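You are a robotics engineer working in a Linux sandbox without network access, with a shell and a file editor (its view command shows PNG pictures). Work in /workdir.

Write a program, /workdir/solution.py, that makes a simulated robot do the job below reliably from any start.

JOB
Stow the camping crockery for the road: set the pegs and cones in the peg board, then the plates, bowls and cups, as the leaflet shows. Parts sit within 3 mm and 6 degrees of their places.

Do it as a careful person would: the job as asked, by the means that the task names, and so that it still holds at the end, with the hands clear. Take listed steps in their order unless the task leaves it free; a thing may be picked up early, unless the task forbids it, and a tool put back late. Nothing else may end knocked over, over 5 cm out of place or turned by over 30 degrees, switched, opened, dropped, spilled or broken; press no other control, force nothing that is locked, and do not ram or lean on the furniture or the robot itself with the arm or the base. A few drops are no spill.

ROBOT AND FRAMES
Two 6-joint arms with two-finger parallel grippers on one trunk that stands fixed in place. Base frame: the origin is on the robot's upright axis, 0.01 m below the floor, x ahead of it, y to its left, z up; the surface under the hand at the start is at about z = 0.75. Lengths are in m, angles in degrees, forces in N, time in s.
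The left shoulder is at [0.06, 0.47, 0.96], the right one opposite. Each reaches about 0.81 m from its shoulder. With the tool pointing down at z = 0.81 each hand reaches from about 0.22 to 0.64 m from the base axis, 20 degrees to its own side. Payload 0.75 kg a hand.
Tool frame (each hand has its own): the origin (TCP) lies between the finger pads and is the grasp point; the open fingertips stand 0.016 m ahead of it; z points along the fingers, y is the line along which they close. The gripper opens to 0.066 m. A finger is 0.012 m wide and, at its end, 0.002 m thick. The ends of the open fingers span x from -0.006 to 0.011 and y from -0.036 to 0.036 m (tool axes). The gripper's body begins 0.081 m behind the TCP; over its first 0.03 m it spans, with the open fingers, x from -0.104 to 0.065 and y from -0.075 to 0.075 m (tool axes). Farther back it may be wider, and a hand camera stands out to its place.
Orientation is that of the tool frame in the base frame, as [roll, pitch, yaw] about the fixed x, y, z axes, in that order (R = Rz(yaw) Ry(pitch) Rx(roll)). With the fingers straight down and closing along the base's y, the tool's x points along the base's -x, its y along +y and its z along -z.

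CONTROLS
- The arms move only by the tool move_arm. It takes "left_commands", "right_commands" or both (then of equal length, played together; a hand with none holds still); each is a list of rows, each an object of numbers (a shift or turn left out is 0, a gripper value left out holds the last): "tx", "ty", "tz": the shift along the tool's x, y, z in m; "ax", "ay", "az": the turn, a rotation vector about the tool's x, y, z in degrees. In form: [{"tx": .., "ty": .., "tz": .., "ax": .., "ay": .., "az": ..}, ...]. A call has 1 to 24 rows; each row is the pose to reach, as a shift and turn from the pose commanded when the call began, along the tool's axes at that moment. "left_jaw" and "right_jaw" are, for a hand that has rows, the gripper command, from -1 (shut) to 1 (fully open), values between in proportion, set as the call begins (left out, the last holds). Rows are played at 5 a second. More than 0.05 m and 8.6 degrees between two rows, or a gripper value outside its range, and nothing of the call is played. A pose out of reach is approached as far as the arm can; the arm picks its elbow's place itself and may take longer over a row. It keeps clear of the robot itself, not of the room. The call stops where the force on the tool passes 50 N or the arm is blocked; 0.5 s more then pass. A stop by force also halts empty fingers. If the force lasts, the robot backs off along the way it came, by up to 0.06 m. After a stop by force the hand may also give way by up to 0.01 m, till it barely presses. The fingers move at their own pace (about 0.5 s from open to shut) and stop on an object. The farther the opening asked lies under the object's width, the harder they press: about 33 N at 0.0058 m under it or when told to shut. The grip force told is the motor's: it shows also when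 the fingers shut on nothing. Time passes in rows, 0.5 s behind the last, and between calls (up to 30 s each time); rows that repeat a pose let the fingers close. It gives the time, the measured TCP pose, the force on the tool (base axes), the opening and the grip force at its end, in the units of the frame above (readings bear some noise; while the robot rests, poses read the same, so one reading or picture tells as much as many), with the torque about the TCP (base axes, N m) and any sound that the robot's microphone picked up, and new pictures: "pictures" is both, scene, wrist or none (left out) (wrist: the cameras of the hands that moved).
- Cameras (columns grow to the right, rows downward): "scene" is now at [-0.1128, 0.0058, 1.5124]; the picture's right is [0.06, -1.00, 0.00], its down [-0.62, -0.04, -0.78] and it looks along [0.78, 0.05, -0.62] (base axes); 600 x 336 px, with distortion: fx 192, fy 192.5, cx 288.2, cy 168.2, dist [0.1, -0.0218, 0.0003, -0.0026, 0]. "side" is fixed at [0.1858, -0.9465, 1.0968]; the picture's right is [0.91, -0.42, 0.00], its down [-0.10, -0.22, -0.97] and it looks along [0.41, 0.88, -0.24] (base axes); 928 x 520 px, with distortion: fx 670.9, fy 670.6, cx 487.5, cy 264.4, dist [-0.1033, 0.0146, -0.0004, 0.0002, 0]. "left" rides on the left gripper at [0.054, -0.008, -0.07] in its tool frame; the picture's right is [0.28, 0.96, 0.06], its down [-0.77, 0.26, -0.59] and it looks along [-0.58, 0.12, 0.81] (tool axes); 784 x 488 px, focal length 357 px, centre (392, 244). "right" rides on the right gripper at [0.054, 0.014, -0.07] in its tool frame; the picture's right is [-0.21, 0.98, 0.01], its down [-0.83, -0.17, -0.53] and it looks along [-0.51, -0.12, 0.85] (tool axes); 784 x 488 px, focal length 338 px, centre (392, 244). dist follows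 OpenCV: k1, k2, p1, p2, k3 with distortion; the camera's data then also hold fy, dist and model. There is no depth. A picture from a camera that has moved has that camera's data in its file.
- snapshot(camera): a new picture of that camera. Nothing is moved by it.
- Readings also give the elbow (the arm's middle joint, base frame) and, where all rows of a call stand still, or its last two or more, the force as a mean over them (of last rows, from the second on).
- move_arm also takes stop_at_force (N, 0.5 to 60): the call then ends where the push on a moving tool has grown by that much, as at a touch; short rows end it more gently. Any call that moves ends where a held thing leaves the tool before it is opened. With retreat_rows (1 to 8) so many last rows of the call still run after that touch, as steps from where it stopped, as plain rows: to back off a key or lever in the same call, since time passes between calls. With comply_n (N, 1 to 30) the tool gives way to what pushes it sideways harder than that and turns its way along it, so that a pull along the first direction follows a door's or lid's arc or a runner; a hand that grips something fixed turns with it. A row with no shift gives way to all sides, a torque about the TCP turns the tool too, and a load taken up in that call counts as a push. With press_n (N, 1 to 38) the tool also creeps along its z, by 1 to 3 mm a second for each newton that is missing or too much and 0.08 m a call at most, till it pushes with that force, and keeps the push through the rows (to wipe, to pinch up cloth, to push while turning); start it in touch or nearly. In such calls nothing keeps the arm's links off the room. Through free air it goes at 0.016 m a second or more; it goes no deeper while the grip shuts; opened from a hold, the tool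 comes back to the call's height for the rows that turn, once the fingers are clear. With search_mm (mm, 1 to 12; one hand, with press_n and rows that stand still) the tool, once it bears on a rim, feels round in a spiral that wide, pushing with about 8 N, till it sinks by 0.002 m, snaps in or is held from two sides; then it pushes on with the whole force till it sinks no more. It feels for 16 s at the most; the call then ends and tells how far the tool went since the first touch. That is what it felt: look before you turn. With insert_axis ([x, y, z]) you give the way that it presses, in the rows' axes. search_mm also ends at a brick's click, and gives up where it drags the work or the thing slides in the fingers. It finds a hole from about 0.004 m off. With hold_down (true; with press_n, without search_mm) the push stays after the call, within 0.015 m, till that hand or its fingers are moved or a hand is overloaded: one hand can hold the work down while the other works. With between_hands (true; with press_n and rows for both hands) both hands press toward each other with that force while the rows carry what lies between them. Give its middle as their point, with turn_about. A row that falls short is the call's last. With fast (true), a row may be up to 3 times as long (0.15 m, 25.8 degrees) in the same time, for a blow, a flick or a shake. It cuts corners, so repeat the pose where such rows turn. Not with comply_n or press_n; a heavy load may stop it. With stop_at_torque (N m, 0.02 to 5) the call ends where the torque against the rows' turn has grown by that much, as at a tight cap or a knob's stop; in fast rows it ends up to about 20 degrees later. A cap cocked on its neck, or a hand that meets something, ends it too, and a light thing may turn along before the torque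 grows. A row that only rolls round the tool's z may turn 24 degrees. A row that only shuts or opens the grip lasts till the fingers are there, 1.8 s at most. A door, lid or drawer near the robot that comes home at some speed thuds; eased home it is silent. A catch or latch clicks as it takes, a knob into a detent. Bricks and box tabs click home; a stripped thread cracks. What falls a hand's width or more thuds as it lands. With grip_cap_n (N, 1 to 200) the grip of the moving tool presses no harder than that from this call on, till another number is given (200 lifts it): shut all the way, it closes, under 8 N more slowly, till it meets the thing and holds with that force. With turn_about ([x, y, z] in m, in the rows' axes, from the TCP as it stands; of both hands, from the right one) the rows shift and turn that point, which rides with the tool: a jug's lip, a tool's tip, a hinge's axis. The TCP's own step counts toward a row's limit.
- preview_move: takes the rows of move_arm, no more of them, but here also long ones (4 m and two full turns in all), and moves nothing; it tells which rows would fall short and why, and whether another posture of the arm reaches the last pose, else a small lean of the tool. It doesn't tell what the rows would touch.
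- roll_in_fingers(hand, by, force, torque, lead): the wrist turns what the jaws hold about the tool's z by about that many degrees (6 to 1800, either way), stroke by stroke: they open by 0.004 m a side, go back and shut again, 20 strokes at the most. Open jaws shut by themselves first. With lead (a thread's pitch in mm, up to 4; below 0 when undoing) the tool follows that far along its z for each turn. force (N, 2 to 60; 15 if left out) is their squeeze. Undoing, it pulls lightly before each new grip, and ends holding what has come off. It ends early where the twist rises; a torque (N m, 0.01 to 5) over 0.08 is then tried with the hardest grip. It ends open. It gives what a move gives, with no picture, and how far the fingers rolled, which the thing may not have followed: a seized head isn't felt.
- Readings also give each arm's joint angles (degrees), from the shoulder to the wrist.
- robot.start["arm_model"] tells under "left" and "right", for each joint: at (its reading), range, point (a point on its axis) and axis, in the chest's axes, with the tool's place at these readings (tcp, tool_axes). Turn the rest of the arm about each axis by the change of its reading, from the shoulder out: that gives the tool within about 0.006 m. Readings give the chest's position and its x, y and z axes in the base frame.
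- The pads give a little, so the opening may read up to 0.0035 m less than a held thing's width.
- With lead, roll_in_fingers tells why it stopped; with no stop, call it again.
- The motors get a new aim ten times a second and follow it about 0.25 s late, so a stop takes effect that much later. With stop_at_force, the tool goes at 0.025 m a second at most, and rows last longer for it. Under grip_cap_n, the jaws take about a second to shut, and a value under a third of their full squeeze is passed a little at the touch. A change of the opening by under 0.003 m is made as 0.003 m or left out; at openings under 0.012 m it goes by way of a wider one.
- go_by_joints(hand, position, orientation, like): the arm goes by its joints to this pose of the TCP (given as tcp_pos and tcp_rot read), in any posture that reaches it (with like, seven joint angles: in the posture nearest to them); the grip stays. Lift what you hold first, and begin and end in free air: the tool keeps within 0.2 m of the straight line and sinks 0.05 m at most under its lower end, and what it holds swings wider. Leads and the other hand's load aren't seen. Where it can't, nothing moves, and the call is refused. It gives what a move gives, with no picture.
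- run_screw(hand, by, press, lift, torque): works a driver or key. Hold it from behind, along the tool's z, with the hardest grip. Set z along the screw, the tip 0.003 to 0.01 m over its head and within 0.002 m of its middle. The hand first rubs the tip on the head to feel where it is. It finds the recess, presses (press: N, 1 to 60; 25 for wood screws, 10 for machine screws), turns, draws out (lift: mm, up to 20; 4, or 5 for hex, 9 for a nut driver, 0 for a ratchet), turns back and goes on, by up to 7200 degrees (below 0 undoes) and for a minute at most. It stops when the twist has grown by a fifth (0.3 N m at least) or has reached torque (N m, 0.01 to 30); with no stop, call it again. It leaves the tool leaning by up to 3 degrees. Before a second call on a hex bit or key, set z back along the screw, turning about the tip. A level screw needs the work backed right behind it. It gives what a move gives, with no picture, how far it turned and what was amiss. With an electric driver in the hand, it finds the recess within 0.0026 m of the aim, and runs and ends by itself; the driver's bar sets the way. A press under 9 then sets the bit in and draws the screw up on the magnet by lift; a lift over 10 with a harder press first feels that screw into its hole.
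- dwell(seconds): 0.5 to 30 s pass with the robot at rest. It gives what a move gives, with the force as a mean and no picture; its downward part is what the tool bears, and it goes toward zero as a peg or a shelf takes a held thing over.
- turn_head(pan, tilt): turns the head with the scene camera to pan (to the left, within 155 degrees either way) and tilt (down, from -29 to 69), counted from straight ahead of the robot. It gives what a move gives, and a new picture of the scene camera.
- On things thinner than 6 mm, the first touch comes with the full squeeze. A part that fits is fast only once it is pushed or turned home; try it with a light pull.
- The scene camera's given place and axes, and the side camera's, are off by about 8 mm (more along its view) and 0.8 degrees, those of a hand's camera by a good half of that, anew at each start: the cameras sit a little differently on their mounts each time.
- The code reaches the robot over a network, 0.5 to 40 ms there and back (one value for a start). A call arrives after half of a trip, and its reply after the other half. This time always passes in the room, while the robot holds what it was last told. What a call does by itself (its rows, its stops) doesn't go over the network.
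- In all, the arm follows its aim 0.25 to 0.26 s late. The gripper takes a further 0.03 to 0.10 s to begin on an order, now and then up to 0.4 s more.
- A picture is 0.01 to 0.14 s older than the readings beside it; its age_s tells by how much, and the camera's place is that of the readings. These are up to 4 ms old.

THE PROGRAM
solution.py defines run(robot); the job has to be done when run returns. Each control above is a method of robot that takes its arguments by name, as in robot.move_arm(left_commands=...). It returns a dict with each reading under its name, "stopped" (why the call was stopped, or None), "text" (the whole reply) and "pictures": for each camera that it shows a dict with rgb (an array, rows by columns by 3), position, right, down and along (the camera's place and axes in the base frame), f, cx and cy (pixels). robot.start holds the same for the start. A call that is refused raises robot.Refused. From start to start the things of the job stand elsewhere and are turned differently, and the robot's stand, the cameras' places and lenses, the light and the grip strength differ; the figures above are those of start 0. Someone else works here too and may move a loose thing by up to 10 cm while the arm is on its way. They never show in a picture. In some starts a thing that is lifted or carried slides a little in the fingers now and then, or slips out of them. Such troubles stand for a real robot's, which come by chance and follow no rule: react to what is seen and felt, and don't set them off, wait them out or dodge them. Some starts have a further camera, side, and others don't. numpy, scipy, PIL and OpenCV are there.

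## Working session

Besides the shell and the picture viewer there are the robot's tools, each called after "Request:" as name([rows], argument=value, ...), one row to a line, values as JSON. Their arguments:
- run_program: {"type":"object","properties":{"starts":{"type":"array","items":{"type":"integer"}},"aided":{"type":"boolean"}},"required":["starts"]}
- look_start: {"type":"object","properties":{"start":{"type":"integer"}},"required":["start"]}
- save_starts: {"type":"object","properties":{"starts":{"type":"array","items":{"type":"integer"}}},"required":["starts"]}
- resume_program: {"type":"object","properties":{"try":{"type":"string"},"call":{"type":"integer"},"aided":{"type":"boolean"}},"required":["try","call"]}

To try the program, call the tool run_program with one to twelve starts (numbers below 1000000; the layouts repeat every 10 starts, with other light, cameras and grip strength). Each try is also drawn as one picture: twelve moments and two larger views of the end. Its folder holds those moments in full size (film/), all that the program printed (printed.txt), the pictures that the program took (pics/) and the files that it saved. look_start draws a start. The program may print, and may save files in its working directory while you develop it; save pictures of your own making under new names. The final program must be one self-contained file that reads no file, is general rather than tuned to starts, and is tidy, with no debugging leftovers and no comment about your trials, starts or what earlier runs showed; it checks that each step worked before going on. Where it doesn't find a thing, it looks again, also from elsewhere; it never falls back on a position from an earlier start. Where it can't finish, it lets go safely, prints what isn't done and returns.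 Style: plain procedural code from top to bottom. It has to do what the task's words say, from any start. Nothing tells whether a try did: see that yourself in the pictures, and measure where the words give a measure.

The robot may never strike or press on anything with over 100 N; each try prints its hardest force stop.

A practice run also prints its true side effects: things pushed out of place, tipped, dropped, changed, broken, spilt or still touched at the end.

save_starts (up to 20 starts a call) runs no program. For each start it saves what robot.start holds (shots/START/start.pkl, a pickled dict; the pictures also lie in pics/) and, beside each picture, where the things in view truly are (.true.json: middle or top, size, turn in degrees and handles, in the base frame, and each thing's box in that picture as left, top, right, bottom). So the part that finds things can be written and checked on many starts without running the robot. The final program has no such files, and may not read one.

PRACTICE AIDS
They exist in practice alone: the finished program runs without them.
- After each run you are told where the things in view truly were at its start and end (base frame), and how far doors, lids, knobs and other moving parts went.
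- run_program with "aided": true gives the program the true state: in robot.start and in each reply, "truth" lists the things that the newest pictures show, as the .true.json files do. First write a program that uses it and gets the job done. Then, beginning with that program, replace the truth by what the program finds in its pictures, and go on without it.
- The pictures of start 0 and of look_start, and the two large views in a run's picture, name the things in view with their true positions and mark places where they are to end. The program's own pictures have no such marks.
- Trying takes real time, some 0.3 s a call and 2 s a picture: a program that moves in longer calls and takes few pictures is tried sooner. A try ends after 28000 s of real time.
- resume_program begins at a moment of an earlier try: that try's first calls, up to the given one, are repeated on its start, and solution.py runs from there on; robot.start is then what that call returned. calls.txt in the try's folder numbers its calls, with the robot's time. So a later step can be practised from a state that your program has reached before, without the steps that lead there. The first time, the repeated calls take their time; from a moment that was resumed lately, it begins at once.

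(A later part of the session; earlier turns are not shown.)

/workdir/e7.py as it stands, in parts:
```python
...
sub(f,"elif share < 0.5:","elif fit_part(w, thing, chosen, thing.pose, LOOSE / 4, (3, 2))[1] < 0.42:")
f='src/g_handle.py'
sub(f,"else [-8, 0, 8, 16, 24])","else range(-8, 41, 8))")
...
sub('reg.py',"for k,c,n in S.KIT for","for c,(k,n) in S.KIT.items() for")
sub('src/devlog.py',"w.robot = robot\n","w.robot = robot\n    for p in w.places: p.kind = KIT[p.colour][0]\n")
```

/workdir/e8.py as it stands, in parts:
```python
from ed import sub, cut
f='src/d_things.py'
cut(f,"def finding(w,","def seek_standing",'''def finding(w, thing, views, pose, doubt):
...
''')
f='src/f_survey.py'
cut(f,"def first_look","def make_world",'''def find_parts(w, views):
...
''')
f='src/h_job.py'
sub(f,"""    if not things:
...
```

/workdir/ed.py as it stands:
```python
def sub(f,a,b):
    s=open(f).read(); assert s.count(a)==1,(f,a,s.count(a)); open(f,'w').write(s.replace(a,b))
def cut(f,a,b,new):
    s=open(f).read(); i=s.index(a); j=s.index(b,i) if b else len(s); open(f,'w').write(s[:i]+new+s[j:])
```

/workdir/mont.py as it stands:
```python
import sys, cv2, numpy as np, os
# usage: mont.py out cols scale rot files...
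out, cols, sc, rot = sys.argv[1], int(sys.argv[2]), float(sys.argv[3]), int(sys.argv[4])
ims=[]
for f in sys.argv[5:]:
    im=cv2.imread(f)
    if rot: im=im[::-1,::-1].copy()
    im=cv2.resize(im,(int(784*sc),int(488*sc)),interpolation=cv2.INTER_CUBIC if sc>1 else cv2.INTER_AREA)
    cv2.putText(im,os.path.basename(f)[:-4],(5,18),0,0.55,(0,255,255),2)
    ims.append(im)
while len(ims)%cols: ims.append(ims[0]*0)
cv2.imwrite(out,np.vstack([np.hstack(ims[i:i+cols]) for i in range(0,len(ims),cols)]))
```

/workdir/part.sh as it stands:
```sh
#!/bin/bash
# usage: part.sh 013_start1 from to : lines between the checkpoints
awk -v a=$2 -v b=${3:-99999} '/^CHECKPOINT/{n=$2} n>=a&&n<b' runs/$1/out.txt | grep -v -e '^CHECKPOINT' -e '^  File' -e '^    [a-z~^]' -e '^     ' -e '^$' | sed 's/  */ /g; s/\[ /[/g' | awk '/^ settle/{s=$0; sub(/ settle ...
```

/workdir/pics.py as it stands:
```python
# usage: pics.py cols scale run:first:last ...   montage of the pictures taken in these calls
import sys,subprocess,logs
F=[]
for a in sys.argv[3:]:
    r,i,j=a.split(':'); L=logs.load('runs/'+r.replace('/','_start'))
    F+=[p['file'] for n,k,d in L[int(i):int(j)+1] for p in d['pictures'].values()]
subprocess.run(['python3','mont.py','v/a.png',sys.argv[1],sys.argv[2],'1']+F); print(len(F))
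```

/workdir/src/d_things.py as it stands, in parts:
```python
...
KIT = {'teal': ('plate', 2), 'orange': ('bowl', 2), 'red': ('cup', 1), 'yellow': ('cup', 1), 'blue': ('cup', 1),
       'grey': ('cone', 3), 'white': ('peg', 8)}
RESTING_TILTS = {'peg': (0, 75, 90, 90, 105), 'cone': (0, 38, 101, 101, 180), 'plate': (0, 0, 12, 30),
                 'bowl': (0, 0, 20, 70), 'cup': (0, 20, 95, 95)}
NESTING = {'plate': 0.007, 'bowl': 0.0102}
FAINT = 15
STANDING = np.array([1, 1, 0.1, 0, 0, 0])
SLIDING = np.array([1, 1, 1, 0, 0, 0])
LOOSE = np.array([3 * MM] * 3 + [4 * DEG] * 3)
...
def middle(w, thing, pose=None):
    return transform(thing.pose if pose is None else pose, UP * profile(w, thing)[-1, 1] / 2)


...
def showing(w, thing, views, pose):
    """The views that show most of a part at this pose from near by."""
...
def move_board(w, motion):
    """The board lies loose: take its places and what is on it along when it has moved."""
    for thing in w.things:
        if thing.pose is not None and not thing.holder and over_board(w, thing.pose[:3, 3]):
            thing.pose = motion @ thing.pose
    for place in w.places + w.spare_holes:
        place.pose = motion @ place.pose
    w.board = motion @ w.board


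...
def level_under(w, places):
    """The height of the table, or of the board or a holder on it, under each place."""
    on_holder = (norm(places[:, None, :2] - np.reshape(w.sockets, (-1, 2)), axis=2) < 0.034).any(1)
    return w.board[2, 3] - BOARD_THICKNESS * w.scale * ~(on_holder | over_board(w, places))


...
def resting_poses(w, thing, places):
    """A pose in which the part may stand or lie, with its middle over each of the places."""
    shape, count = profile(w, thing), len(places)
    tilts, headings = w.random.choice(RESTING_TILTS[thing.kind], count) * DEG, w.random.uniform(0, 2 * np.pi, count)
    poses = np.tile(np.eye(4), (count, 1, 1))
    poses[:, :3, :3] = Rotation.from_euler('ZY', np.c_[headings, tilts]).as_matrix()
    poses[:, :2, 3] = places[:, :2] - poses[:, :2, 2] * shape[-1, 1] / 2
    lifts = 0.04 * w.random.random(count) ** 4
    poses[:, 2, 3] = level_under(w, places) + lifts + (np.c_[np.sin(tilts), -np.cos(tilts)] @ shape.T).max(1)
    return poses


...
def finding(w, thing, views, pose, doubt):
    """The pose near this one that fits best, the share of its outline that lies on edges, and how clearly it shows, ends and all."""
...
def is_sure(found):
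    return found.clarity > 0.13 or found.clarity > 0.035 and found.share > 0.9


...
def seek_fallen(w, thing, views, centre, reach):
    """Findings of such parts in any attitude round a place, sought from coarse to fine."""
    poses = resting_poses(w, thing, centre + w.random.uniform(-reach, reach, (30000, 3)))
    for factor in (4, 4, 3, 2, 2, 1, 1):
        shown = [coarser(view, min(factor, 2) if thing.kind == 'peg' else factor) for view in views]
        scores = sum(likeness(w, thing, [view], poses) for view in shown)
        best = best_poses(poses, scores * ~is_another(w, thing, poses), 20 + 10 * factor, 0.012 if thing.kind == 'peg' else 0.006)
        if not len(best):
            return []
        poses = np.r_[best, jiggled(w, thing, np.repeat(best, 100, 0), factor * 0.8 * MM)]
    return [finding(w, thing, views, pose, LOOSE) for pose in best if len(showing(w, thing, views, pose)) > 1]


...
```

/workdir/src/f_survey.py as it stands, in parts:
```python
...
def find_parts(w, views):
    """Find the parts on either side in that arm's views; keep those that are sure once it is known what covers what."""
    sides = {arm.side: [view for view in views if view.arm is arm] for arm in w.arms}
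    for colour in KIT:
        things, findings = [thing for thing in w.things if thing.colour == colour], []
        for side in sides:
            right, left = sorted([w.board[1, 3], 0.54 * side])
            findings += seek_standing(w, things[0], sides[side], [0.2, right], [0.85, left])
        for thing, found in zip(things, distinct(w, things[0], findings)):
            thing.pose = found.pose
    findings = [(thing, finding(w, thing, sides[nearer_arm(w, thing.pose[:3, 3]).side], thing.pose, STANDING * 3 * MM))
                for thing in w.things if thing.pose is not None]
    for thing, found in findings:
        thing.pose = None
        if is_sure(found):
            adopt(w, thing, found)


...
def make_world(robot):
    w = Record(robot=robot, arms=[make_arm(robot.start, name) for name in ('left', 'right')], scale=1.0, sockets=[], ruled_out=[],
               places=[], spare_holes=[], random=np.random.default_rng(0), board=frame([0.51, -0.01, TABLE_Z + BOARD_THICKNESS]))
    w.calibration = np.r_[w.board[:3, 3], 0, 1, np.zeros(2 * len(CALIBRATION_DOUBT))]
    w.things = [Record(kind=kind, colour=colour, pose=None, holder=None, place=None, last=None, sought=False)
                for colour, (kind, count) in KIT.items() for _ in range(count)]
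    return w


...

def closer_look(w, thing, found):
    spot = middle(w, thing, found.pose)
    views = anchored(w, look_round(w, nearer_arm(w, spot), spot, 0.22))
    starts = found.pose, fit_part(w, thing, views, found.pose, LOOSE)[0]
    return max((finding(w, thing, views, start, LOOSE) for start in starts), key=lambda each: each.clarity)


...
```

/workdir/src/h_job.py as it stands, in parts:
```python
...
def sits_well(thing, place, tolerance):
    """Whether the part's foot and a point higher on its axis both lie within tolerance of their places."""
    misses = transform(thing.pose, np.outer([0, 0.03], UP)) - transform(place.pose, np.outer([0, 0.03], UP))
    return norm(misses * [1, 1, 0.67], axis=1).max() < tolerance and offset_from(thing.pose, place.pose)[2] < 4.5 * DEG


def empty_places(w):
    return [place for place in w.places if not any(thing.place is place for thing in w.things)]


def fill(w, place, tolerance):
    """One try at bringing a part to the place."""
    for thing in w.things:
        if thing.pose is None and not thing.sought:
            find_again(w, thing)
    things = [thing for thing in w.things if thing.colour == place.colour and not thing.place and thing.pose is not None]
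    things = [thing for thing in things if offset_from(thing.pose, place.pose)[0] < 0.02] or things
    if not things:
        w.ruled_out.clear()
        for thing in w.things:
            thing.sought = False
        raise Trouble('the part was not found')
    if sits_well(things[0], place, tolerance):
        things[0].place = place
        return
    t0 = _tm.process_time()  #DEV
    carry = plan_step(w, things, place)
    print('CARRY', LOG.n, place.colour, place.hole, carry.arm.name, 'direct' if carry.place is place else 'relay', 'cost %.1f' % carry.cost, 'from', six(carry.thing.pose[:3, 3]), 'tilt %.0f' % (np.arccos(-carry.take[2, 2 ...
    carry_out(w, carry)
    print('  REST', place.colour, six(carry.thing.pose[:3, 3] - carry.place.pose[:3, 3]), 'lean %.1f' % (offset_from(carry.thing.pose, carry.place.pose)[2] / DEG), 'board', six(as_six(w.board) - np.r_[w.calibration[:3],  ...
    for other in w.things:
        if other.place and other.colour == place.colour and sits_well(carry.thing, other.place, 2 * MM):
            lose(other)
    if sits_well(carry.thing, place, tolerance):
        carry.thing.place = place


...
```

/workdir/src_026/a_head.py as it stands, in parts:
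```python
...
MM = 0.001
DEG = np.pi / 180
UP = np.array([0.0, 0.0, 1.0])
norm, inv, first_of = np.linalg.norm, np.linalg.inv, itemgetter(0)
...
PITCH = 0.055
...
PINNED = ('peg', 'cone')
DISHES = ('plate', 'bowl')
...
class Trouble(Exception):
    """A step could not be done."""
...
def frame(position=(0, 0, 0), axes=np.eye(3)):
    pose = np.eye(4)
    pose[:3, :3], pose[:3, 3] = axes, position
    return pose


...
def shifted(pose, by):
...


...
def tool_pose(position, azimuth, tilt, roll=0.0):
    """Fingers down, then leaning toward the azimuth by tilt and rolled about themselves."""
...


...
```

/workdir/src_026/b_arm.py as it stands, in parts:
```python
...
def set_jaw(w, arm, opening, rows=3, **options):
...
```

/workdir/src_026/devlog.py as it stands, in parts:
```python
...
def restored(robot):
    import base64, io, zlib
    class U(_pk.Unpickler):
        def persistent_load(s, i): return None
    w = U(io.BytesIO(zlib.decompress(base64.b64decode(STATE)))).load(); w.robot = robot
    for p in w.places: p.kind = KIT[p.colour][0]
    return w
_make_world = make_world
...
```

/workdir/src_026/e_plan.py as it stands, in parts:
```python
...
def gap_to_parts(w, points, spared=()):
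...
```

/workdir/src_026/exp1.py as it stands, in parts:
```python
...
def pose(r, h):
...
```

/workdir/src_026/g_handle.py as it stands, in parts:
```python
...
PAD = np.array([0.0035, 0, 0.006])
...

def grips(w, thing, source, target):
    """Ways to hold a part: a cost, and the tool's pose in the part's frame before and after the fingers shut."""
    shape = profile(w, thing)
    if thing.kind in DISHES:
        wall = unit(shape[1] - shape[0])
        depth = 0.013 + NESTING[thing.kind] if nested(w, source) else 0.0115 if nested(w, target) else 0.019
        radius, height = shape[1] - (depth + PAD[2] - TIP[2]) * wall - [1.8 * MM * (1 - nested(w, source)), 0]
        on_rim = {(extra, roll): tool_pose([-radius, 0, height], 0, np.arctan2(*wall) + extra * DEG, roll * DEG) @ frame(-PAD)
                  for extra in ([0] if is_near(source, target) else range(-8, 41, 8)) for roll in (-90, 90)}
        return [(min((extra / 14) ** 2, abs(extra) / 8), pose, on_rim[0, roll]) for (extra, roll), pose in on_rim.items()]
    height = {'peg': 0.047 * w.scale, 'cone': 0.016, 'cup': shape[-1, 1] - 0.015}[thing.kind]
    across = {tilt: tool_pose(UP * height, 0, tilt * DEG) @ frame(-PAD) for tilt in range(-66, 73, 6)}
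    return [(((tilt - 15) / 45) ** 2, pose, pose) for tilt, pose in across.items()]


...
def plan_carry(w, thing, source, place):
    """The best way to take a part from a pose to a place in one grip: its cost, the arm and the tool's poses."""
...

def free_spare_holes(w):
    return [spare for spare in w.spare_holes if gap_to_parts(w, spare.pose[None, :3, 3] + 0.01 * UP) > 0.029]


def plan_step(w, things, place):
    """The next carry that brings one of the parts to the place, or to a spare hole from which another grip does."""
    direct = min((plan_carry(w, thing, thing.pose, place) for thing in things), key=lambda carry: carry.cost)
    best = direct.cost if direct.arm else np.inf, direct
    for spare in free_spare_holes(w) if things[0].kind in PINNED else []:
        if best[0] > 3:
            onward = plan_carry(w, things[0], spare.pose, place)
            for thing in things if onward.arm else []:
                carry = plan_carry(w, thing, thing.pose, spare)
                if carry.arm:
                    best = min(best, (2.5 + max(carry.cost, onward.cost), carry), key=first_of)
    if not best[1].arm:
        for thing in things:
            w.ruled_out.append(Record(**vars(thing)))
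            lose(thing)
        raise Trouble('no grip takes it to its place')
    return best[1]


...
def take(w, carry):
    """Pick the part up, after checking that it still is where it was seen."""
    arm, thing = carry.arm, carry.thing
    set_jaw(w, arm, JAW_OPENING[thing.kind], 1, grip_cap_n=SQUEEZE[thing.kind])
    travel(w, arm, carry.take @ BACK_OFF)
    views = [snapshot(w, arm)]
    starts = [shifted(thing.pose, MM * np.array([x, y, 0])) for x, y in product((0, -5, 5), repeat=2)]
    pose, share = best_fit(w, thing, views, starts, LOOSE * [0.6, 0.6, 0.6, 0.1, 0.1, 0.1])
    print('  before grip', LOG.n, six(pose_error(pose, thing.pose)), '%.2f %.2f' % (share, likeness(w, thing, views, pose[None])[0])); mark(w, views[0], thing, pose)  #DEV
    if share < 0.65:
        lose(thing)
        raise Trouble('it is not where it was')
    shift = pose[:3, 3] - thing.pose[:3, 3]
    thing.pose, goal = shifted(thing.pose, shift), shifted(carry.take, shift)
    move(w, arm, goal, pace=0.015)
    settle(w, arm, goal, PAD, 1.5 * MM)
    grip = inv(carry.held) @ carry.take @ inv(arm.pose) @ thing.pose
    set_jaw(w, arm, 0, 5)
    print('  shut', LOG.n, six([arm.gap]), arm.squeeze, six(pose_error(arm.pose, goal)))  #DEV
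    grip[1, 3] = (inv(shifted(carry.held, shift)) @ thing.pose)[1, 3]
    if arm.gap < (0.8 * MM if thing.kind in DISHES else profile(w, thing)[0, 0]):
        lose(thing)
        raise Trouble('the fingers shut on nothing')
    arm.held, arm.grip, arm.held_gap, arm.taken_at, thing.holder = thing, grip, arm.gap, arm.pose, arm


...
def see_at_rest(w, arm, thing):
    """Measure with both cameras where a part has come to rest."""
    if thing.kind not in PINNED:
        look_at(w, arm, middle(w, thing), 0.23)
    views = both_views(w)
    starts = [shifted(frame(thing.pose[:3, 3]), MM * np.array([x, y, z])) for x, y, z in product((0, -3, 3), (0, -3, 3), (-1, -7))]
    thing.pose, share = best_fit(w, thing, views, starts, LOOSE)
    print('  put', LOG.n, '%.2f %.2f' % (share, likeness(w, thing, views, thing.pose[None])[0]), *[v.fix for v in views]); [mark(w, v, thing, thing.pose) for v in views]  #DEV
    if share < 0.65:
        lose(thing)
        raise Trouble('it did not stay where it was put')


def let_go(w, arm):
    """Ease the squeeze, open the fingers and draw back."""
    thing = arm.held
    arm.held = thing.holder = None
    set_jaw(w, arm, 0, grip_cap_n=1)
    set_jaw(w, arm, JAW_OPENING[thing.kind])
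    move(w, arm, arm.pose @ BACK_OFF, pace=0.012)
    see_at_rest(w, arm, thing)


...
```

View /workdir/v/a.png

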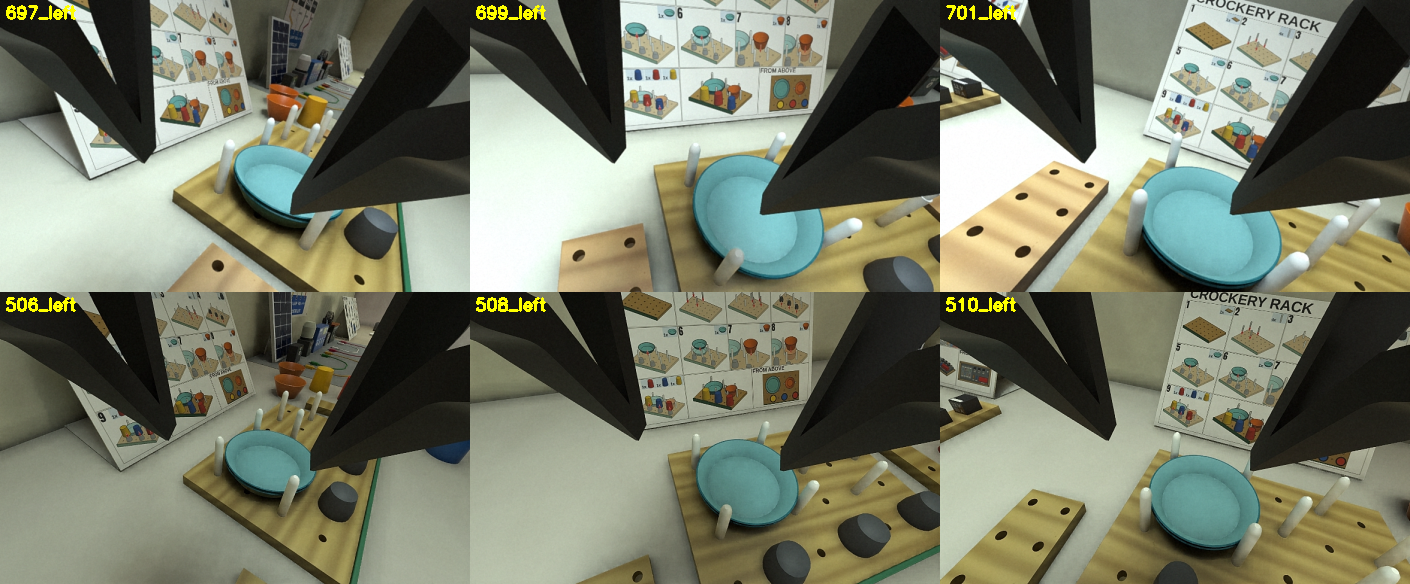

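```bash
cd /workdir && cat > e9.py <<'E'
from ed import sub, cut
f='src/d_things.py'
sub(f,"    return found.clarity > 0.13 or found","    return found.clarity > UNMISTAKABLE or found")
sub(f,"FAINT = 15\n","FAINT = 15\nUNMISTAKABLE = 0.13\n")
sub(f,"""    lifts = 0.04 * w.random.random(count) ** 4
    poses[:, 2, 3] = level_under(w, places) + lifts + (""","""    poses[:, 2, 3] = level_under(w, places) + (""")
sub(f,"""(30000, 3)))
""","""(30000, 3)))
    poses[:, 2, 3] += 0.04 * w.random.random(len(poses)) ** 4
""")
sub(f,"'cup': (0, 20, 95, 95)}","'cup': (0, 20, 95, 95, 95, 180)}")
f='src/f_survey.py'
sub(f,"""    for thing, found in findings:
        thing.pose = None
        if is_sure(found):
""","""    for thing, found in findings:
        thing.pose = None
        if found.clarity > 0.02 and any(is_sure(other) and norm((other.pose - found.pose)[:3, 3]) < PITCH for _, other in findings):
""")
sub(f,"keep those that are sure once it is known what covers what.","keep those that are sure, or stand in a holder next to one that is.")
sub(f,"""    for thing in w.things:
        chosen = [] if thing.pose is None or thing.holder else showing(w, thing, views, thing.pose)
""","""    for thing in w.things:
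        may_be_covered = thing.kind in DISHES and any(other.kind == thing.kind and other.pose is None for other in w.things)
        chosen = [] if thing.pose is None or thing.holder or may_be_covered else showing(w, thing, views, thing.pose)
""")
sub(f,"""def closer_look(w, thing, found):
""","""def closer_look(w, thing, found):
    \"\"\"The finding as new pictures from near by show it; only an unmistakable one can stand without them.\"\"\"
""")
sub(f,"""    return max((finding(w, thing, views, start, LOOSE) for start in starts), key=lambda each: each.clarity)
""","""    findings = [finding(w, thing, views, start, LOOSE) for start in starts] + [found] * int(found.clarity > UNMISTAKABLE)
    return max(findings, key=lambda each: each.clarity)
""")
sub(f,"last=None, sought=False)","last=None, sought=False, set_down=False)")
f='src/g_handle.py'
sub(f,"""    across = {tilt: tool_pose(UP * height, 0, tilt * DEG) @ frame(-PAD) for tilt in range(-66, 73, 6)}
    return [(((tilt - 15) / 45) ** 2, pose, pose) for tilt, pose in across.items()]
""","""    easiest, tilts = (150, range(114, 169, 6)) if is_upturned(source) else (15, range(-66, 73, 6))
    across = {tilt: tool_pose(UP * height, 0, tilt * DEG) @ frame(-PAD) for tilt in tilts}
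    return [(((tilt - easiest) / 45) ** 2, pose, pose) for tilt, pose in across.items()]
""")
sub(f,"def grips(w,","""def is_upturned(pose):
    return pose[2, 2] < -0.7


def grips(w,""")
cut(f,"def free_spare_holes","    if not best[1].arm:",'''def stopovers(w, thing):
    """Where a part may be left to be gripped anew: in a spare hole, or on its side if it stands on its head."""
    if is_upturned(thing.pose):
        return [Record(pose=pose) for pose in resting_poses(w, thing, np.tile(middle(w, thing), (60, 1))) if abs(pose[2, 2]) < 0.3]
    return [spare for spare in w.spare_holes if thing.kind in PINNED and gap_to_parts(w, spare.pose[None, :3, 3] + 0.01 * UP) > 0.029]


def plan_step(w, things, place):
    """The next carry that brings one of the parts to the place, or to a stopover from which another grip does."""
    things = [thing for thing in things if not is_upturned(thing.pose)] or things[:1]
    direct = min((plan_carry(w, thing, thing.pose, place) for thing in things), key=lambda carry: carry.cost)
    best = direct.cost if direct.arm else np.inf, direct
    for stopover in stopovers(w, things[0]):
        if best[0] > 3:
            onward = plan_carry(w, things[0], stopover.pose, place)
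            for thing in things if onward.arm else []:
                carry = plan_carry(w, thing, thing.pose, stopover)
                if carry.arm:
                    best = min(best, (2.5 + max(carry.cost, onward.cost), carry), key=first_of)
''')
sub(f,"""    starts = [shifted(frame(thing.pose[:3, 3]), MM * np.array([x, y, z]))""","""    expected = frame(thing.pose[:3, 3]) if thing.pose[2, 2] > 0.9 else thing.pose
    starts = [shifted(expected, MM * np.array([x, y, z]))""")
sub(f,"""    arm.held, arm.grip, arm.held_gap, arm.taken_at, thing.holder = thing, grip, arm.gap, arm.pose, arm
""","""    arm.held, arm.grip, arm.held_gap, arm.taken_at = thing, grip, arm.gap, arm.pose
    thing.holder, thing.set_down = arm, False
""")
sub(f,"""    arm.held = thing.holder = None
    set_jaw(w, arm, 0, grip_cap_n=1)""","""    arm.held, thing.holder, thing.set_down = None, None, True
    set_jaw(w, arm, 0, grip_cap_n=1)""")
sub('src/h_job.py',"    if sits_well(things[0], place, tolerance):","    if things[0].set_down and sits_well(things[0], place, tolerance):")
sub('src/devlog.py',"    for p in w.places: p.kind = KIT[p.colour][0]\n","    for t in w.things: t.__dict__.setdefault('set_down', bool(t.place))\n")
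E
python3 e9.py; ./part.sh 027_start31 335 415 | cut -c1-200; grep CHECKPOINT runs/027_start31/out.txt | sed -n 10,20p | tr '\n' ' '; cat > src/x_kind.py <<'E'


_inspect = inspect
def inspect(w):
    _inspect(w)
    if all(p.kind != KIND for p in empty_places(w)): raise Trouble('enough')
_stow = stow
def stow(w):
    global KIND
    KIND = empty_places(w)[0].kind
    _stow(w)
E
./resume.sh runs/027_start31 410 src/x_kind.py
```

```text
CARRY 335 grey (1, 0) right direct cost 0.0 from [519.2 -288.7 764.6] tilt 24 cpu 1.0
 before grip 338 [0. -0. -0. -0.1 -0.2 -0. ] 0.98 0.71s[0.3 0.1 0.3]
 shut 340 [44.6] 33.6 [2.3 -0.2 0.4 0.1 -0.2 0. ]
DROP 342 cone [-77.7 98.6 92.7]
TROUBLE 345 Stowing the grey cone at column 2, row 1: it slipped out of the fingers.
 check white (2, 1) 3 [0.1 -0.1 0.1] lean 0.2 0.96 0.96
 check white (4, 3) 3 [0.2 0.6 0.1] lean 0.2 0.92 0.92
 check white (4, 1) 2 [0.2 -0.3 0.1] lean 0.3 0.97 0.97
 check white (0, 1) 3 [0.3 0.5 0.1] lean 0.0 0.97 0.97
 check white (0, 3) 2 [-0.2 0.2 0.3] lean 0.3 0.96 0.96
 check white (3, 2) 3 [-0.2 0.1 0.3] lean 0.4 0.92 0.92
 check white (2, 3) 3 [0.2 -0.1 0. ] lean 0.4 0.95 0.94
 cand grey [509.9 17.4 806.9] [0. -0. -1.] 0.276 0.64 0.97
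 cand grey [509.7 17.4 806.9] [0.01 -0. -1. ] 0.289 0.64 0.97
 cand grey [510. 17.3 806.8] [-0. -0. -1.] 0.274 0.62 0.97
 cand grey [500.6 36.3 805.4] [0.41 -0.86 -0.32] 0.075 0.46 0.72
 cand grey [514.4 17.3 804.8] [-0.13 -0.02 -0.99] 0.108 0.54 0.75
 cand grey [509.9 17.2 806.8] [0. 0. -1.] 0.299 0.65 0.97
 cand grey [507.9 22.6 807.4] [0.06 -0.17 -0.98] 0.069 0.51 0.74
 closer 352 [509.9 17.2 806.8] [0. 0. -1.] 0.97 0.299
 cand grey [509.8 17.4 806.7] [0. -0. -1.] 0.331 0.68 0.99
 cand grey [509.8 17.4 806.7] [0. -0. -1.] 0.331 0.68 0.99
 gives 358 [509.8 17.4 806.7] [0. -0. -1.] 0.99 0.331
 again 358 grey [83.6 -24.5 42.2] [0. -0. -1.]
 adopt grey [509.8 17.4 806.7] [0. -0. -1.] 0.99 0.331
CARRY 358 grey (1, 0) right direct cost 0.1 from [361.6 -275.3 764.6] tilt 24 cpu 1.7
 before grip 361 [2. -0.8 0. 0.2 -0.1 0. ] 0.99 0.71s[0.9 -0. 0.9]
 shut 363 [44.4] 32.6 [1.5 0.2 0.9 0. -0.4 -0.1]
 held 371 [-0.2 0. 0. -0.2 0.1 0.1] 0.79 0.38 3+2[-0.2 0.2 0. ] 0+0 [44.4]
 at [-0.7 0.9 30. ] lean 0.3 [-inf]s[-0.7 0.9 12.1]s[1.6 0.7 0.9]s[1.6 1. 0.7]s[1.6 0.8 0.6] d[11.6] [-0.8 -0.3] [12.1] d[5.3] [0.6 0.4] [5.2] d[-2.1] [0.7 0.7] [-0.1]
 held 380 [-0.1 -0. -0.4 0.1 -0.2 -0. ] 0.83 0.42 6+2[-0.5 -0.1 -0.1] 0+1[0. 0. 0.2] [44.4]
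 at [0.4 0.5 0.3] lean 0.3 [-inf]
 put 385 0.99 0.80 4+4[-0.2 0.3 0.1] 3+2[0.1 -0. -0.2]
 REST grey [0.2 0.1 0.1] lean 0.3 board [2.2 -1.6 0. ]
CARRY 385 grey (3, 0) right direct cost 0.0 from [440.5 -281.9 764.9] tilt 12 cpu 1.0
 before grip 389 [2. -0.6 -0.1 0.2 0.2 -0. ] 0.98 0.57s[-1.2 0.2 0.2]
 shut 391 [44.4] 33.4 [0.1 -0.2 0.5 0.1 -0.2 0.2]
 held 396 [0.7 0.2 0.5 -0.5 0.3 0.1] 0.88 0.48 9+0[-0.1 0.2 -0.2] 3+3[-0.1 0.2 -0.2] [44.4]
 at [-0.8 0.8 28.6] lean 0.6 [-inf]s[-0.9 0.8 10.7]s[-0. 0.9 1. ]s[-0.6 -0.9 -0.5]s[2.4 1.9 1. ] d[11.6] [-0.8 -0.1] [10.2] d[5.3] [-0.3 -0.2] [4.7] d[-2.1] [-0.2 0.3] [0.]
 held 405 [-0.1 -0.5 -0.5 0. 0.1 0. ] 0.85 0.50 5+6[0.1 -0.2 -0.4] 3+2[0.1 -0. -0. ] [44.4]
 at [0.3 -0.1 0.6] lean 0.2 [-inf]
 put 410 0.99 0.75 6+7[0.3 -0.3 -0.5] 5+6[0.3 0. -0.3]
 REST grey [0.4 0.4 -0.1] lean 0.2 board [2.5 -1.7 -0. ]
TROUBLE 410 Stowing the grey cone at column 6, row 1: no grip takes it to its place.
 check grey (3, 0) 2 [0.3 0.2 0.4] lean 0.2 0.99 0.99
 check grey (1, 0) 3 [0.2 -0.1 0.1] lean 0.1 0.99 0.99
 check white (2, 1) 3 [0. -0.2 0.1] lean 0.2 0.99 0.98
 check white (4, 3) 2 [0.1 0.6 0.4] lean 0.4 0.91 0.90
 check white (4, 1) 2 [0.2 -0.3 0.2] lean 0.6 1.00 1.00
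 check white (0, 1) 3 [0.3 0.3 0. ] lean 0.1 0.96 0.96
 check white (0, 3) 2 [0.1 0.1 0.1] lean 0.4 0.90 0.90
 check white (5, 2) 2 [0.4 -0.4 -0.3] lean 0.9 0.91 0.87
 check white (3, 2) 3 [0. -0.3 -0. ] lean 0.3 0.96 0.96
 check white (2, 3) 3 [0.2 -0.4 0. ] lean 0.3 0.91 0.91
 check grey (3, 0) 3 [0.4 0.1 0.2] lean 0.2 1.00 0.99
 check grey (1, 0) 3 [0.4 -0.1 -0.1] lean 0.2 1.00 1.00
 check white (2, 1) 3 [0.3 -0.3 -0.2] lean 0.1 0.98 0.97
 check white (4, 3) 3 [0.1 0.6 0.2] lean 0.2 0.89 0.90
 check white (4, 1) 3 [0.3 -0.3 0.1] lean 0.3 0.97 0.98
 check white (0, 1) 3 [0.6 0.3 -0.2] lean 0.0 0.97 0.97
 check white (0, 3) 2 [0.2 -0.1 -0.3] lean 0.3 0.93 0.93
 check white (5, 2) 2 [0.4 -0.2 -0.1] lean 0.3 0.93 0.92
 check white (3, 2) 3 [0.1 -0.2 0.1] lean 0.4 0.96 0.95
 check white (2, 3) 3 [0.2 -0.4 0. ] lean 0.4 0.91 0.92
 check teal None 3 [-0.1 0.1 -0.4] lean 0.1 0.99 0.99
 check teal None 3 [-0. -0.2 -0.2] lean 0.1 0.95 0.95
 check grey (1, 0) 3 [0.1 -0.1 -0. ] lean 0.2 0.99 0.99
 check white (2, 1) 2 [0.2 -0.2 -0.1] lean 0.1 0.97 0.97
 check white (0, 1) 2 [0.5 0.2 -0.2] lean 0.1 0.96 0.96
 check white (0, 3) 2 [0. -0.1 -0.1] lean 0.4 0.91 0.91
 cand grey [428.3 66.9 798. ] [0. -0.97 -0.24] 0.076 0.44 0.72
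 closer 430 [428.3 66.9 798. ] [0. -0.97 -0.24] 0.72 0.076
 gives 436 [428.4 65.6 798.2] [0.02 -0.97 -0.26] 0.55 0.000
 check white (4, 3) 2 [0.2 0.6 0.4] lean 0.5 0.97 0.95
 check white (0, 3) 3 [0.2 -0.1 -0.2] lean 0.1 0.99 0.99
 check white (3, 2) 2 [0.1 0.4 0.5] lean 0.8 0.98 0.99
 check white (2, 3) 2 [0.1 -0.3 0.2] lean 0.0 0.98 0.98
 cand grey [748.6 -64.7 796.4] [-0.39 0.39 -0.83] 0.000 0.27 0.82
 cand grey [761.1 -73.9 786.3] [-0.38 0.39 -0.84] 0.000 0.28 0.76
 cand grey [754.9 -72. 790.1] [-0.38 0.39 -0.84] 0.000 0.28 0.77
 cand grey [780.3 -78.3 775.6] [-0.36 0.39 -0.85] 0.000 0.29 0.75
 cand grey [777.9 -71.6 779.5] [-0.38 0.4 -0.84] 0.000 0.27 0.74
 cand grey [751.4 -63.6 795.6] [-0.39 0.39 -0.83] 0.150 0.31 0.79
 cand grey [742.3 -55. 803.9] [-0.4 0.39 -0.83] 0.136 0.32 0.75
 cand grey [779.5 -61.1 783.9] [-0.38 0.4 -0.84] 0.000 0.28 0.75
 cand grey [754.7 -47.5 801.6] [-0.39 0.4 -0.83] 0.000 0.27 0.77
 cand grey [759.4 -54.7 796.1] [-0.38 0.39 -0.84] 0.000 0.28 0.74
 cand grey [762.9 -47. 798.1] [-0.38 0.39 -0.84] 0.000 0.28 0.80
 cand grey [774.2 -80.3 777.4] [-0.37 0.39 -0.84] 0.000 0.27 0.75
 cand grey [764.9 -62.9 789.8] [-0.38 0.39 -0.84] 0.000 0.25 0.76
 cand grey [740.2 -57. 803.8] [-0.39 0.39 -0.83] 0.000 0.19 0.74
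 cand grey [762.1 -82.6 781.8] [-0.37 0.39 -0.84] 0.000 0.12 0.74
 cand grey [766.9 -88.7 776.8] [-0.37 0.39 -0.84] 0.000 0.20 0.75
 cand grey [767.4 -77.2 782. ] [-0.38 0.39 -0.84] 0.000 0.24 0.75
 cand grey [771.6 -71.6 782.7] [-0.37 0.39 -0.84] 0.000 0.26 0.78
 cand grey [757.5 -66.9 791.3] [-0.39 0.39 -0.83] 0.000 0.26 0.81
 cand grey [774.7 -66.2 783.7] [-0.37 0.39 -0.84] 0.000 0.27 0.75
 cand grey [753. -58.5 797.2] [-0.39 0.39 -0.83] 0.000 0.16 0.80
 closer 442 [751.4 -63.6 795.6] [-0.39 0.39 -0.83] 0.79 0.150
 gives 449 [751.8 -65.3 796.2] [-0.42 0.41 -0.81] 0.45 0.000
 check grey (3, 0) 3 [0.6 -0.1 0.2] lean 0.5 0.99 0.99
 check grey (1, 0) 2 [0.2 -0.1 0.3] lean 0.4 1.00 1.00
 check white (2, 1) 2 [0.2 -0.2 0.2] lean 0.4 0.96 0.96
 check white (4, 1) 3 [0.2 -0.4 0.1] lean 0.5 0.97 0.97
 check white (0, 1) 3 [0.2 0.3 0.1] lean 0.3 0.95 0.95
 cand grey [395.1 -60.8 793.6] [0.81 -0.56 -0.15] 0.109 0.52 0.75
 cand grey [416. -75.2 764.9] [-0.01 0.01 1. ] 0.593 0.80 0.99
 check orange None 2 [0.1 -0.6 0.1] lean 0.4 0.96 0.96
 check white (2, 1) 2 [0.3 -0. -0.1] lean 0.2 0.94 0.92
 check white (4, 3) 3 [0.4 0.4 0.1] lean 0.4 0.95 0.95
 check white (4, 1) 3 [0.3 -0.3 0. ] lean 0.1 0.97 0.98
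 check white (5, 2) 3 [0.4 0.2 0.1] lean 0.1 0.99 0.99
 check white (3, 2) 2 [0.1 -0.1 0.2] lean 0.2 0.96 0.96
 check white (2, 3) 2 [0.1 -0.3 0.4] lean 0.5 0.95 0.94
 check teal None 3 [-0.9 0.4 -0.3] lean 0.4 0.95 0.91
 check white (0, 3) 2 [0.1 0.1 -0.1] lean 0.2 0.96 0.96
 check teal None 2 [-1.2 -0. 0.5] lean 0.3 0.99 0.99
 check grey (1, 0) 3 [0.5 -0.3 0.3] lean 0.7 1.00 1.00
 check white (0, 1) 3 [0.3 0.3 0.2] lean 0.5 0.96 0.96
 cand grey [409.2 55.4 795.8] [0.66 -0.32 -0.68] -0.000 0.00 0.73
 cand grey [428.4 40.3 765.1] [-0.01 0.01 1. ] 0.560 0.76 1.00
 cand grey [419. 45.9 801.6] [0.33 -0.02 -0.95] -0.000 0.00 0.73
 cand grey [428.7 40.1 765.2] [-0.02 0.02 1. ] 0.524 0.75 0.98
 cand grey [410.9 61.2 789.2] [0.65 -0.76 0.05] 0.132 0.49 0.78
 cand grey [428.4 40.6 765.1] [-0.01 0. 1. ] 0.546 0.76 0.99
 cand grey [409. 61.1 791.6] [0.68 -0.73 -0.02] 0.098 0.48 0.72
 cand grey [413.9 65.3 790.6] [0.5 -0.87 0.02] 0.084 0.42 0.73
 check orange None 2 [-0.1 0.2 -0.2] lean 0.2 0.99 0.99
 check grey (3, 0) 3 [0.8 0.6 0.3] lean 1.1 0.99 0.99
 check white (2, 1) 3 [0.3 0.2 0.1] lean 0.2 0.95 0.95
 check white (4, 1) 3 [0.4 -0.2 0.1] lean 0.3 0.93 0.93
 check white (5, 2) 2 [0.3 0.3 0.2] lean 0.3 0.94 0.95
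 cand grey [416.3 -73.7 768.3] [-0.16 -0.15 0.98] 0.110 0.45 0.74
 check teal None 3 [0.2 -0.3 -1.4] lean 0.1 0.99 0.98
 check orange None 2 [1.4 0.7 -0.6] lean 0.3 0.99 0.99
 check red None 3 [0.3 -0. -0.1] lean 0.2 0.97 0.97
 check yellow None 3 [0.3 0. 0. ] lean 0.1 0.98 0.98
 cand grey [790.4 531.3 769. ] [0.6 -0.06 0.8 ] 0.152 0.55 0.86
 cand grey [820.1 528.5 777.7] [-0.67 0.1 -0.74] 0.104 0.53 0.78
 cand grey [784.2 530.7 773.5] [0.6 -0.06 0.79] 0.129 0.55 0.84
 cand grey [798.2 532.5 763.7] [0.57 -0.09 0.82] 0.247 0.52 0.86
 cand grey [829.4 523.1 767.8] [-0.68 0.11 -0.72] 0.171 0.50 0.86
 cand grey [827.6 528.5 770.5] [-0.67 0.1 -0.74] 0.170 0.49 0.87
 cand grey [785.5 522.7 771.8] [0.61 -0.06 0.79] 0.100 0.54 0.90
 cand grey [806.5 530.5 757.3] [0.61 -0.08 0.78] 0.096 0.48 0.79
 cand grey [792.1 526.1 767.1] [0.61 -0.07 0.79] 0.111 0.53 0.80
 cand grey [788.7 534.6 770.3] [0.6 -0.06 0.8 ] 0.124 0.54 0.80
 cand grey [803.9 535.9 759.2] [0.64 -0.08 0.77] 0.163 0.47 0.82
 cand grey [774. 527.2 768.3] [0.67 -0.06 0.74] 0.001 0.45 0.83
 cand grey [832.8 532.9 765.6] [-0.68 0.12 -0.72] 0.112 0.47 0.79
 cand grey [743.7 488.3 796. ] [0.67 -0.09 0.74] 0.228 0.49 0.81
 cand grey [755.1 501.7 788.2] [0.63 -0.07 0.78] 0.256 0.47 0.87
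 cand grey [799. 523.5 762.4] [0.56 -0.09 0.82] 0.103 0.45 0.80
 cand grey [810.2 533.6 754.8] [0.61 -0.1 0.79] 0.147 0.47 0.79
 cand grey [803.8 543.2 759.5] [0.64 -0.07 0.76] 0.123 0.40 0.80
 cand grey [795.4 522.6 764.6] [0.59 -0.09 0.81] 0.136 0.46 0.86
 cand grey [762.8 510.8 783.2] [0.61 -0.07 0.79] 0.213 0.44 0.87
 cand grey [807.4 523.4 754.4] [0.61 0.03 0.79] 0.055 0.41 0.73
 cand grey [801.2 512.7 772.5] [-0.04 1. 0.08] 0.055 0.38 0.75
 cand grey [749.2 488.7 791.3] [0.65 -0.08 0.75] 0.258 0.46 0.86
 cand grey [798.1 506.4 775.1] [-0.04 1. -0. ] 0.070 0.44 0.82
 cand grey [755.2 497. 788. ] [0.62 -0.07 0.78] 0.238 0.50 0.82
 cand grey [764.6 511.7 781.9] [0.61 -0.07 0.79] 0.239 0.47 0.85
 cand grey [812.2 512.7 774.8] [-0.02 1. 0.08] 0.093 0.38 0.81
 cand grey [798.1 512.2 775.2] [-0.05 1. 0.08] 0.049 0.38 0.76
 cand grey [770.1 506. 775.7] [0.69 -0.08 0.72] 0.209 0.38 0.85
 cand grey [753.5 512.9 790.6] [0.63 -0.08 0.77] 0.151 0.35 0.80
 closer 504 [749.2 488.7 791.3] [0.65 -0.08 0.75] 0.86 0.258
 gives 510 [749.1 489.1 792.1] [0.64 -0.08 0.76] 0.67 0.000
 closer 510 [798.2 532.5 763.7] [0.57 -0.09 0.82] 0.86 0.247
 gives 516 [797.8 532. 764.7] [0.57 -0.07 0.82] 0.71 0.000
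 check teal None 2 [0.9 -0.2 0.2] lean 0.1 0.95 0.95
 check orange None 2 [-1.1 -0.3 0.4] lean 0.2 0.99 0.99
 check orange None 3 [-0. -0.1 0.2] lean 0.3 0.99 0.99
 check yellow None 2 [-0.5 0.5 -0.4] lean 0.4 0.94 0.93
 check red None 2 [0.1 0.2 -0.3] lean 0.2 0.98 0.98
 check blue None 3 [0.2 0. -0.8] lean 0.2 0.98 0.98
TROUBLE 535 Stowing the grey cone at column 6, row 1: the part was not found.
CHECKPOINT 291 white CHECKPOINT 319 end CHECKPOINT 335 grey CHECKPOINT 345 grey CHECKPOINT 385 grey CHECKPOINT 410 grey CHECKPOINT 411 grey CHECKPOINT 535 grey CHECKPOINT 547 grey CHECKPOINT 638 grey CHECKPOINT 656 grey 
```

Request:
resume_program(try="027_start31", call=410)

```text
start 31: the program ran to its end; ended at 1249 s after 433 calls; force stops 0; side effects: none; picture: runs/028_start31/film.png
truly, at the start (base frame, m): 
truly, at the end (base frame, m): peg board middle [0.506, -0.054, 0.757], turned -97.0 degrees; crockery peg middle [0.599, -0.036, 0.794], turned -104.0 degrees; crockery peg middle [0.612, 0.079, 0.794], turned -94.0 degrees; crockery peg middle [0.484, -0.023, 0.794], turned -116.0 degrees; crockery peg middle [0.586, -0.151, 0.794], turned -135.0 degrees; crockery peg middle [0.535, -0.087, 0.794], turned -113.0 degrees; crockery peg middle [0.522, -0.201, 0.794], turned -138.0 degrees; crockery peg middle [0.497, 0.093, 0.794], turned -114.0 degrees; crockery peg middle [0.471, -0.138, 0.794], turned -124.0 degrees; cup cone middle [0.434, 0.042, 0.778], turned -72.0 degrees; camping cup middle [0.433, 0.043, 0.803], turned -44.0 degrees; cup cone middle [0.42, -0.073, 0.778], turned -73.0 degrees; camping cup middle [0.421, -0.073, 0.803], turned -51.0 degrees; cup cone middle [0.407, -0.188, 0.778], turned 150.0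 degrees; camping cup middle [0.408, -0.188, 0.803], turned -60.0 degrees; camping plate middle [0.549, 0.028, 0.779], turned -165.0 degrees
Everything is stowed.
real time 617 cpu 50
```

```bash
cd /workdir && ./part.sh 028_start31 0 | grep -v -e check -e cand | cut -c1-220 | head -50
```

```text
CARRY 410 grey (5, 0) left relay cost 8.4 from [510.7 17.5 806.7] tilt 30 cpu 11.5
 before grip 415 [-0.6 -0.4 0.1 0. 0. -0. ] 1.00 0.00s[1.7 1.1 0.8]s[2.3 0.2 0.6]s[2. 1.1 0.8]s[-2. 3.5 -3. ]
 shut 421 [43.4] 33.3 [1.1 -0.3 0.1 0. -0.3 0.1]
 held 428 [0.2 0.3 -0. -0.3 -0. -0.1] 0.91 0.63 2+2[0.3 -0.2 0.1] 4+6[-0.4 0.1 0.2] [43.2]
 at [0.9 -0.4 29.4] lean 0.2 [-inf]s[0.9 -0.4 11.5]s[1.3 -0.4 1.6]s[-0.6 -0.4 0.4] d[11.6] [2.5 14.1] [11.1] d[5.3] [4.2 12. ] [8.3] d[5.3] [0.7 11.8] [8.1] d[5.3] [1.2 11.6] [6.2] d[-2.1] [1.5 9.6] [4.7] d[-2.1] [1.4 9.
 held 439 [-0.3 0. -0.6 -0.1 0.4 -0. ] 0.93 0.51 0+4[0.3 0.2 0.6] 4+5[-0.4 -0. 0.3] [43.2]
 at [-1.7 -3.8 4.8] lean 0.7 [-inf]s[-1.8 -3.8 -0.5]s[-2.8 -2.8 1.3]s[-1.5 -3.2 0.8]s[-1.3 -2.9 1.2] d[-2.1] [3.9 9.8] [6.4] d[-2.1] [4.1 9.9] [6.4] d[-2.1] [4.6 9.7] [6.4]
 held 448 [0.1 -0. -0. -0. -0. -0. ] 0.92 0.54 0+4[0.3 0.2 0.5] 4+5[-0.2 -0.1 0.3] [43.2]
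 at [2.3 -4.2 6.3] lean 1.1 [-inf]s[2.1 -4.1 -11.8]s[1.9 1.1 -0. ]s[2.2 1.1 0.1]s[1. 0.5 0.9] d[11.6] [1.4 13.6] [9.2] d[5.3] [2.3 11.9] [8.] d[5.3] [1.3 11.1] [6.1] d[-2.1] [4.3 10.1] [6.3] d[-2.1] [0. 9.9] [5.9] d[-2.1
 held 460 [-0.2 0. -0.1 0.4 -0.6 0.2] 0.90 0.52 2+4[0.3 0.2 0.8] 4+4[-0.2 0. 0.3] [43.2]
 at [0.3 -4.2 6. ] lean 1.2 [-inf]s[0.4 -4.1 -12.2]s[-0.4 3.1 -1.4]s[1.9 0.7 -0.1]s[0.6 1.2 -1.4] d[11.6] [5.1 13. ] [14.9] d[11.6] [0.7 14.4] [9.5] d[5.3] [2.7 13.2] [6.5] d[-2.1] [4.1 11.4] [5.9] d[-2.1] [3.2 11.4] [5.
 held 472 [0.2 -0.1 0.1 -0.5 0.6 -0.3] 0.94 0.50 0+3[0.2 0.2 0.4] 4+5[-0.4 -0. 0.3] [43.2]
 at [0.8 -2.4 5.5] lean 1.4 [-inf]
 put 477 0.51 0.09 6+6[0. -0.1 -0. ] 4+6[-0.3 0.1 0. ]
TROUBLE 477 Stowing the grey cone at column 6, row 1: it did not stay where it was put.
 closer 485 [499. 28.6 789.9] [-0.04 -0.98 -0.21] 0.98 0.464
 gives 491 [499. 28.6 789.9] [-0.04 -0.98 -0.21] 0.98 0.464
 again 491 grey [-11.2 -2.7 25.3] [-0.04 -0.98 -0.21]
 adopt grey [499. 28.6 789.9] [-0.04 -0.98 -0.21] 0.98 0.464
CARRY 491 grey (5, 0) right direct cost 11.8 from [499. 28.6 789.9] tilt 42 cpu 3.6
 before grip 495 [0.2 0.2 0.8 0.1 0. -0. ] 0.97 0.54s[1.6 -0.6 -0.8]s[1.2 -0.7 0.9]
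 shut 498 [44.9] 32.7 [1. -0.6 1. -0. -0.2 0. ]
 held 506 [-0.9 -0. -0.4 -0.4 -0.1 0.7] 0.98 0.75 4+6[-0.6 0.3 -0.6] 3+3[-0.3 -0.2 0.6] [44.9]
 at [-0.8 2. 32.3] lean 0.8 [-inf]s[-0.9 2.2 14.4]s[-0.1 0.2 1.1] d[11.6] [0.3 0.2] [13.2] d[5.3] [4.4 3.6] [13.3] d[5.3] [1.4 1.9] [6.5] d[-2.1] [1.2 2. ] [0.3]
 held 513 [-0.4 0.1 1.7 -0. 0.1 -0. ] 0.81 0.43 4+6[-0.6 -0.8 -0.5] 0+3[0.7 1.2 0.1] [44.9]
 at [0.9 2.5 -0.2] lean 0.3 [-inf]
 put 518 0.99 0.75 4+7[-0.5 0.1 -0.6] 2+7[-0.3 -0.7 0.7]
 REST grey [0.2 0. 0.2] lean 0.2 board [4. 0.2 -0.1]
 board 525 46 30.99569626865562 [0.1 0.1 0. 0. 0. 0. ]
 board 533 35 20.996031764583208 [-0. 0.1 0. 0. 0. 0. ]
TROUBLE 533 Stowing the grey cone at column 6, row 1: enough.
CARRY 533 teal (1, 2) left direct cost 0.9 from [502.1 329.4 745.4] tilt 31 cpu 0.4
 before grip 536 [-1.1 -2.4 -2. 0.1 0.1 -0. ] 0.96 0.38s[1.5 0. 2.3]s[1.5 -0.6 1.1]s[1.7 0.5 0.4]s[1.6 -0.1 0.4]
 shut 542 [2.4] 32.8 [0.4 -0.3 0.4 -0.4 -0.1 0.8]
 held 548 [0.9 0.5 -1.3 -1. -0.6 0.8] 0.90 0.66 0+1[0.2 -0.3 0. ] 4+6[-0.6 0.3 0.2] [2.4]
 at [-0.2 0.8 85.8] lean 1.5 [-inf]s[-0.4 0.5 28.9]s[1.1 1.7 -1.9]s[-0.8 1.2 -2.7]s[-3. 1. -2.8] d[36.9] [-0. 0.] [38.4] d[19.] [1.4 -0.3] [21.5] d[19.] [0.1 0.1] [18.9] d[8.4] [2. 0.2] [9.7] d[3.2] [1.5 -0. ] [4.8] d[0.
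 held 561 [-0.1 0.2 0.5 0.2 -0.2 0. ] 0.92 0.63 0+1[0. 0. -0.] 0+6[-0.8 -0. 0.2] [2.4]
 at [1.7 0.8 0.5] lean 0.3 [-inf]s[1.6 0.9 -2.7]s[0.7 -0.9 2.3]s[0.5 -0.1 -0.6] d[0.] [0.9 0.7] [0.4]
 held 566 [-0.1 0.1 -0.2 -0.1 -0.1 -0.1] 0.91 0.64 0+1[0. -0. 0.] 0+6[-0.8 0.1 0.2] [2.4]
 at [1.1 0.9 0.5] lean 0.2 [-inf]s[1.2 0.9 -2.7]s[1.2 1.1 -0.5]s[0.5 0.9 0.9]s[1.1 0.6 1.5] d[0.] [1. 0.] [0.3]
 held 573 [0. -0. -0.1 0.1 0.1 0. ] 0.90 0.65 0+1[0. -0. 0.] 0+6[-0.6 0.2 0.1] [2.4]
 at [0.8 -0.1 0.5] lean 0.3 [-inf]
 put 580 0.99 0.73 2+8[-0. -0.1 0.4] 0+6[-0.3 0.2 0.2]
 REST teal [0.6 -0.3 0.5] lean 0.2 board [3.6 0.3 0. ]
CARRY 580 teal (1, 2) left direct cost 0.8 from [678.4 207.4 745.1] tilt 31 cpu 0.1
 before grip 584 [-1.3 -0.6 -2.6 0.1 0.1 0. ] 1.00 0.38s[0.8 -2.7 0.9]s[-1. 0.2 -0.2]
 shut 587 [2.9] 33.4 [-1. 0. 1. -0.1 0.1 0.1]
 held 592 [-0.6 0.3 -1.6 -1.4 0.2 -0.5] 0.91 0.67 0+2[0. -0. 0.4] 0+6[-0.3 -0.1 0.3] [2.9]
 at [-2.7 3.7 85.1] lean 2.2 [12.]s[-2.2 3.6 28.2]s[-1.9 1.2 -1.6]s[-0.6 -0.2 -0.1] d[36.9] [0.9 2.7] [35.6] d[19.] [-1.3 1.5] [17.6] d[12.] [0.2 1.5] [11.6]
```

```bash
cd /workdir && python3 pics.py 3 0.6 027/23:448:459
```

```text
6
```

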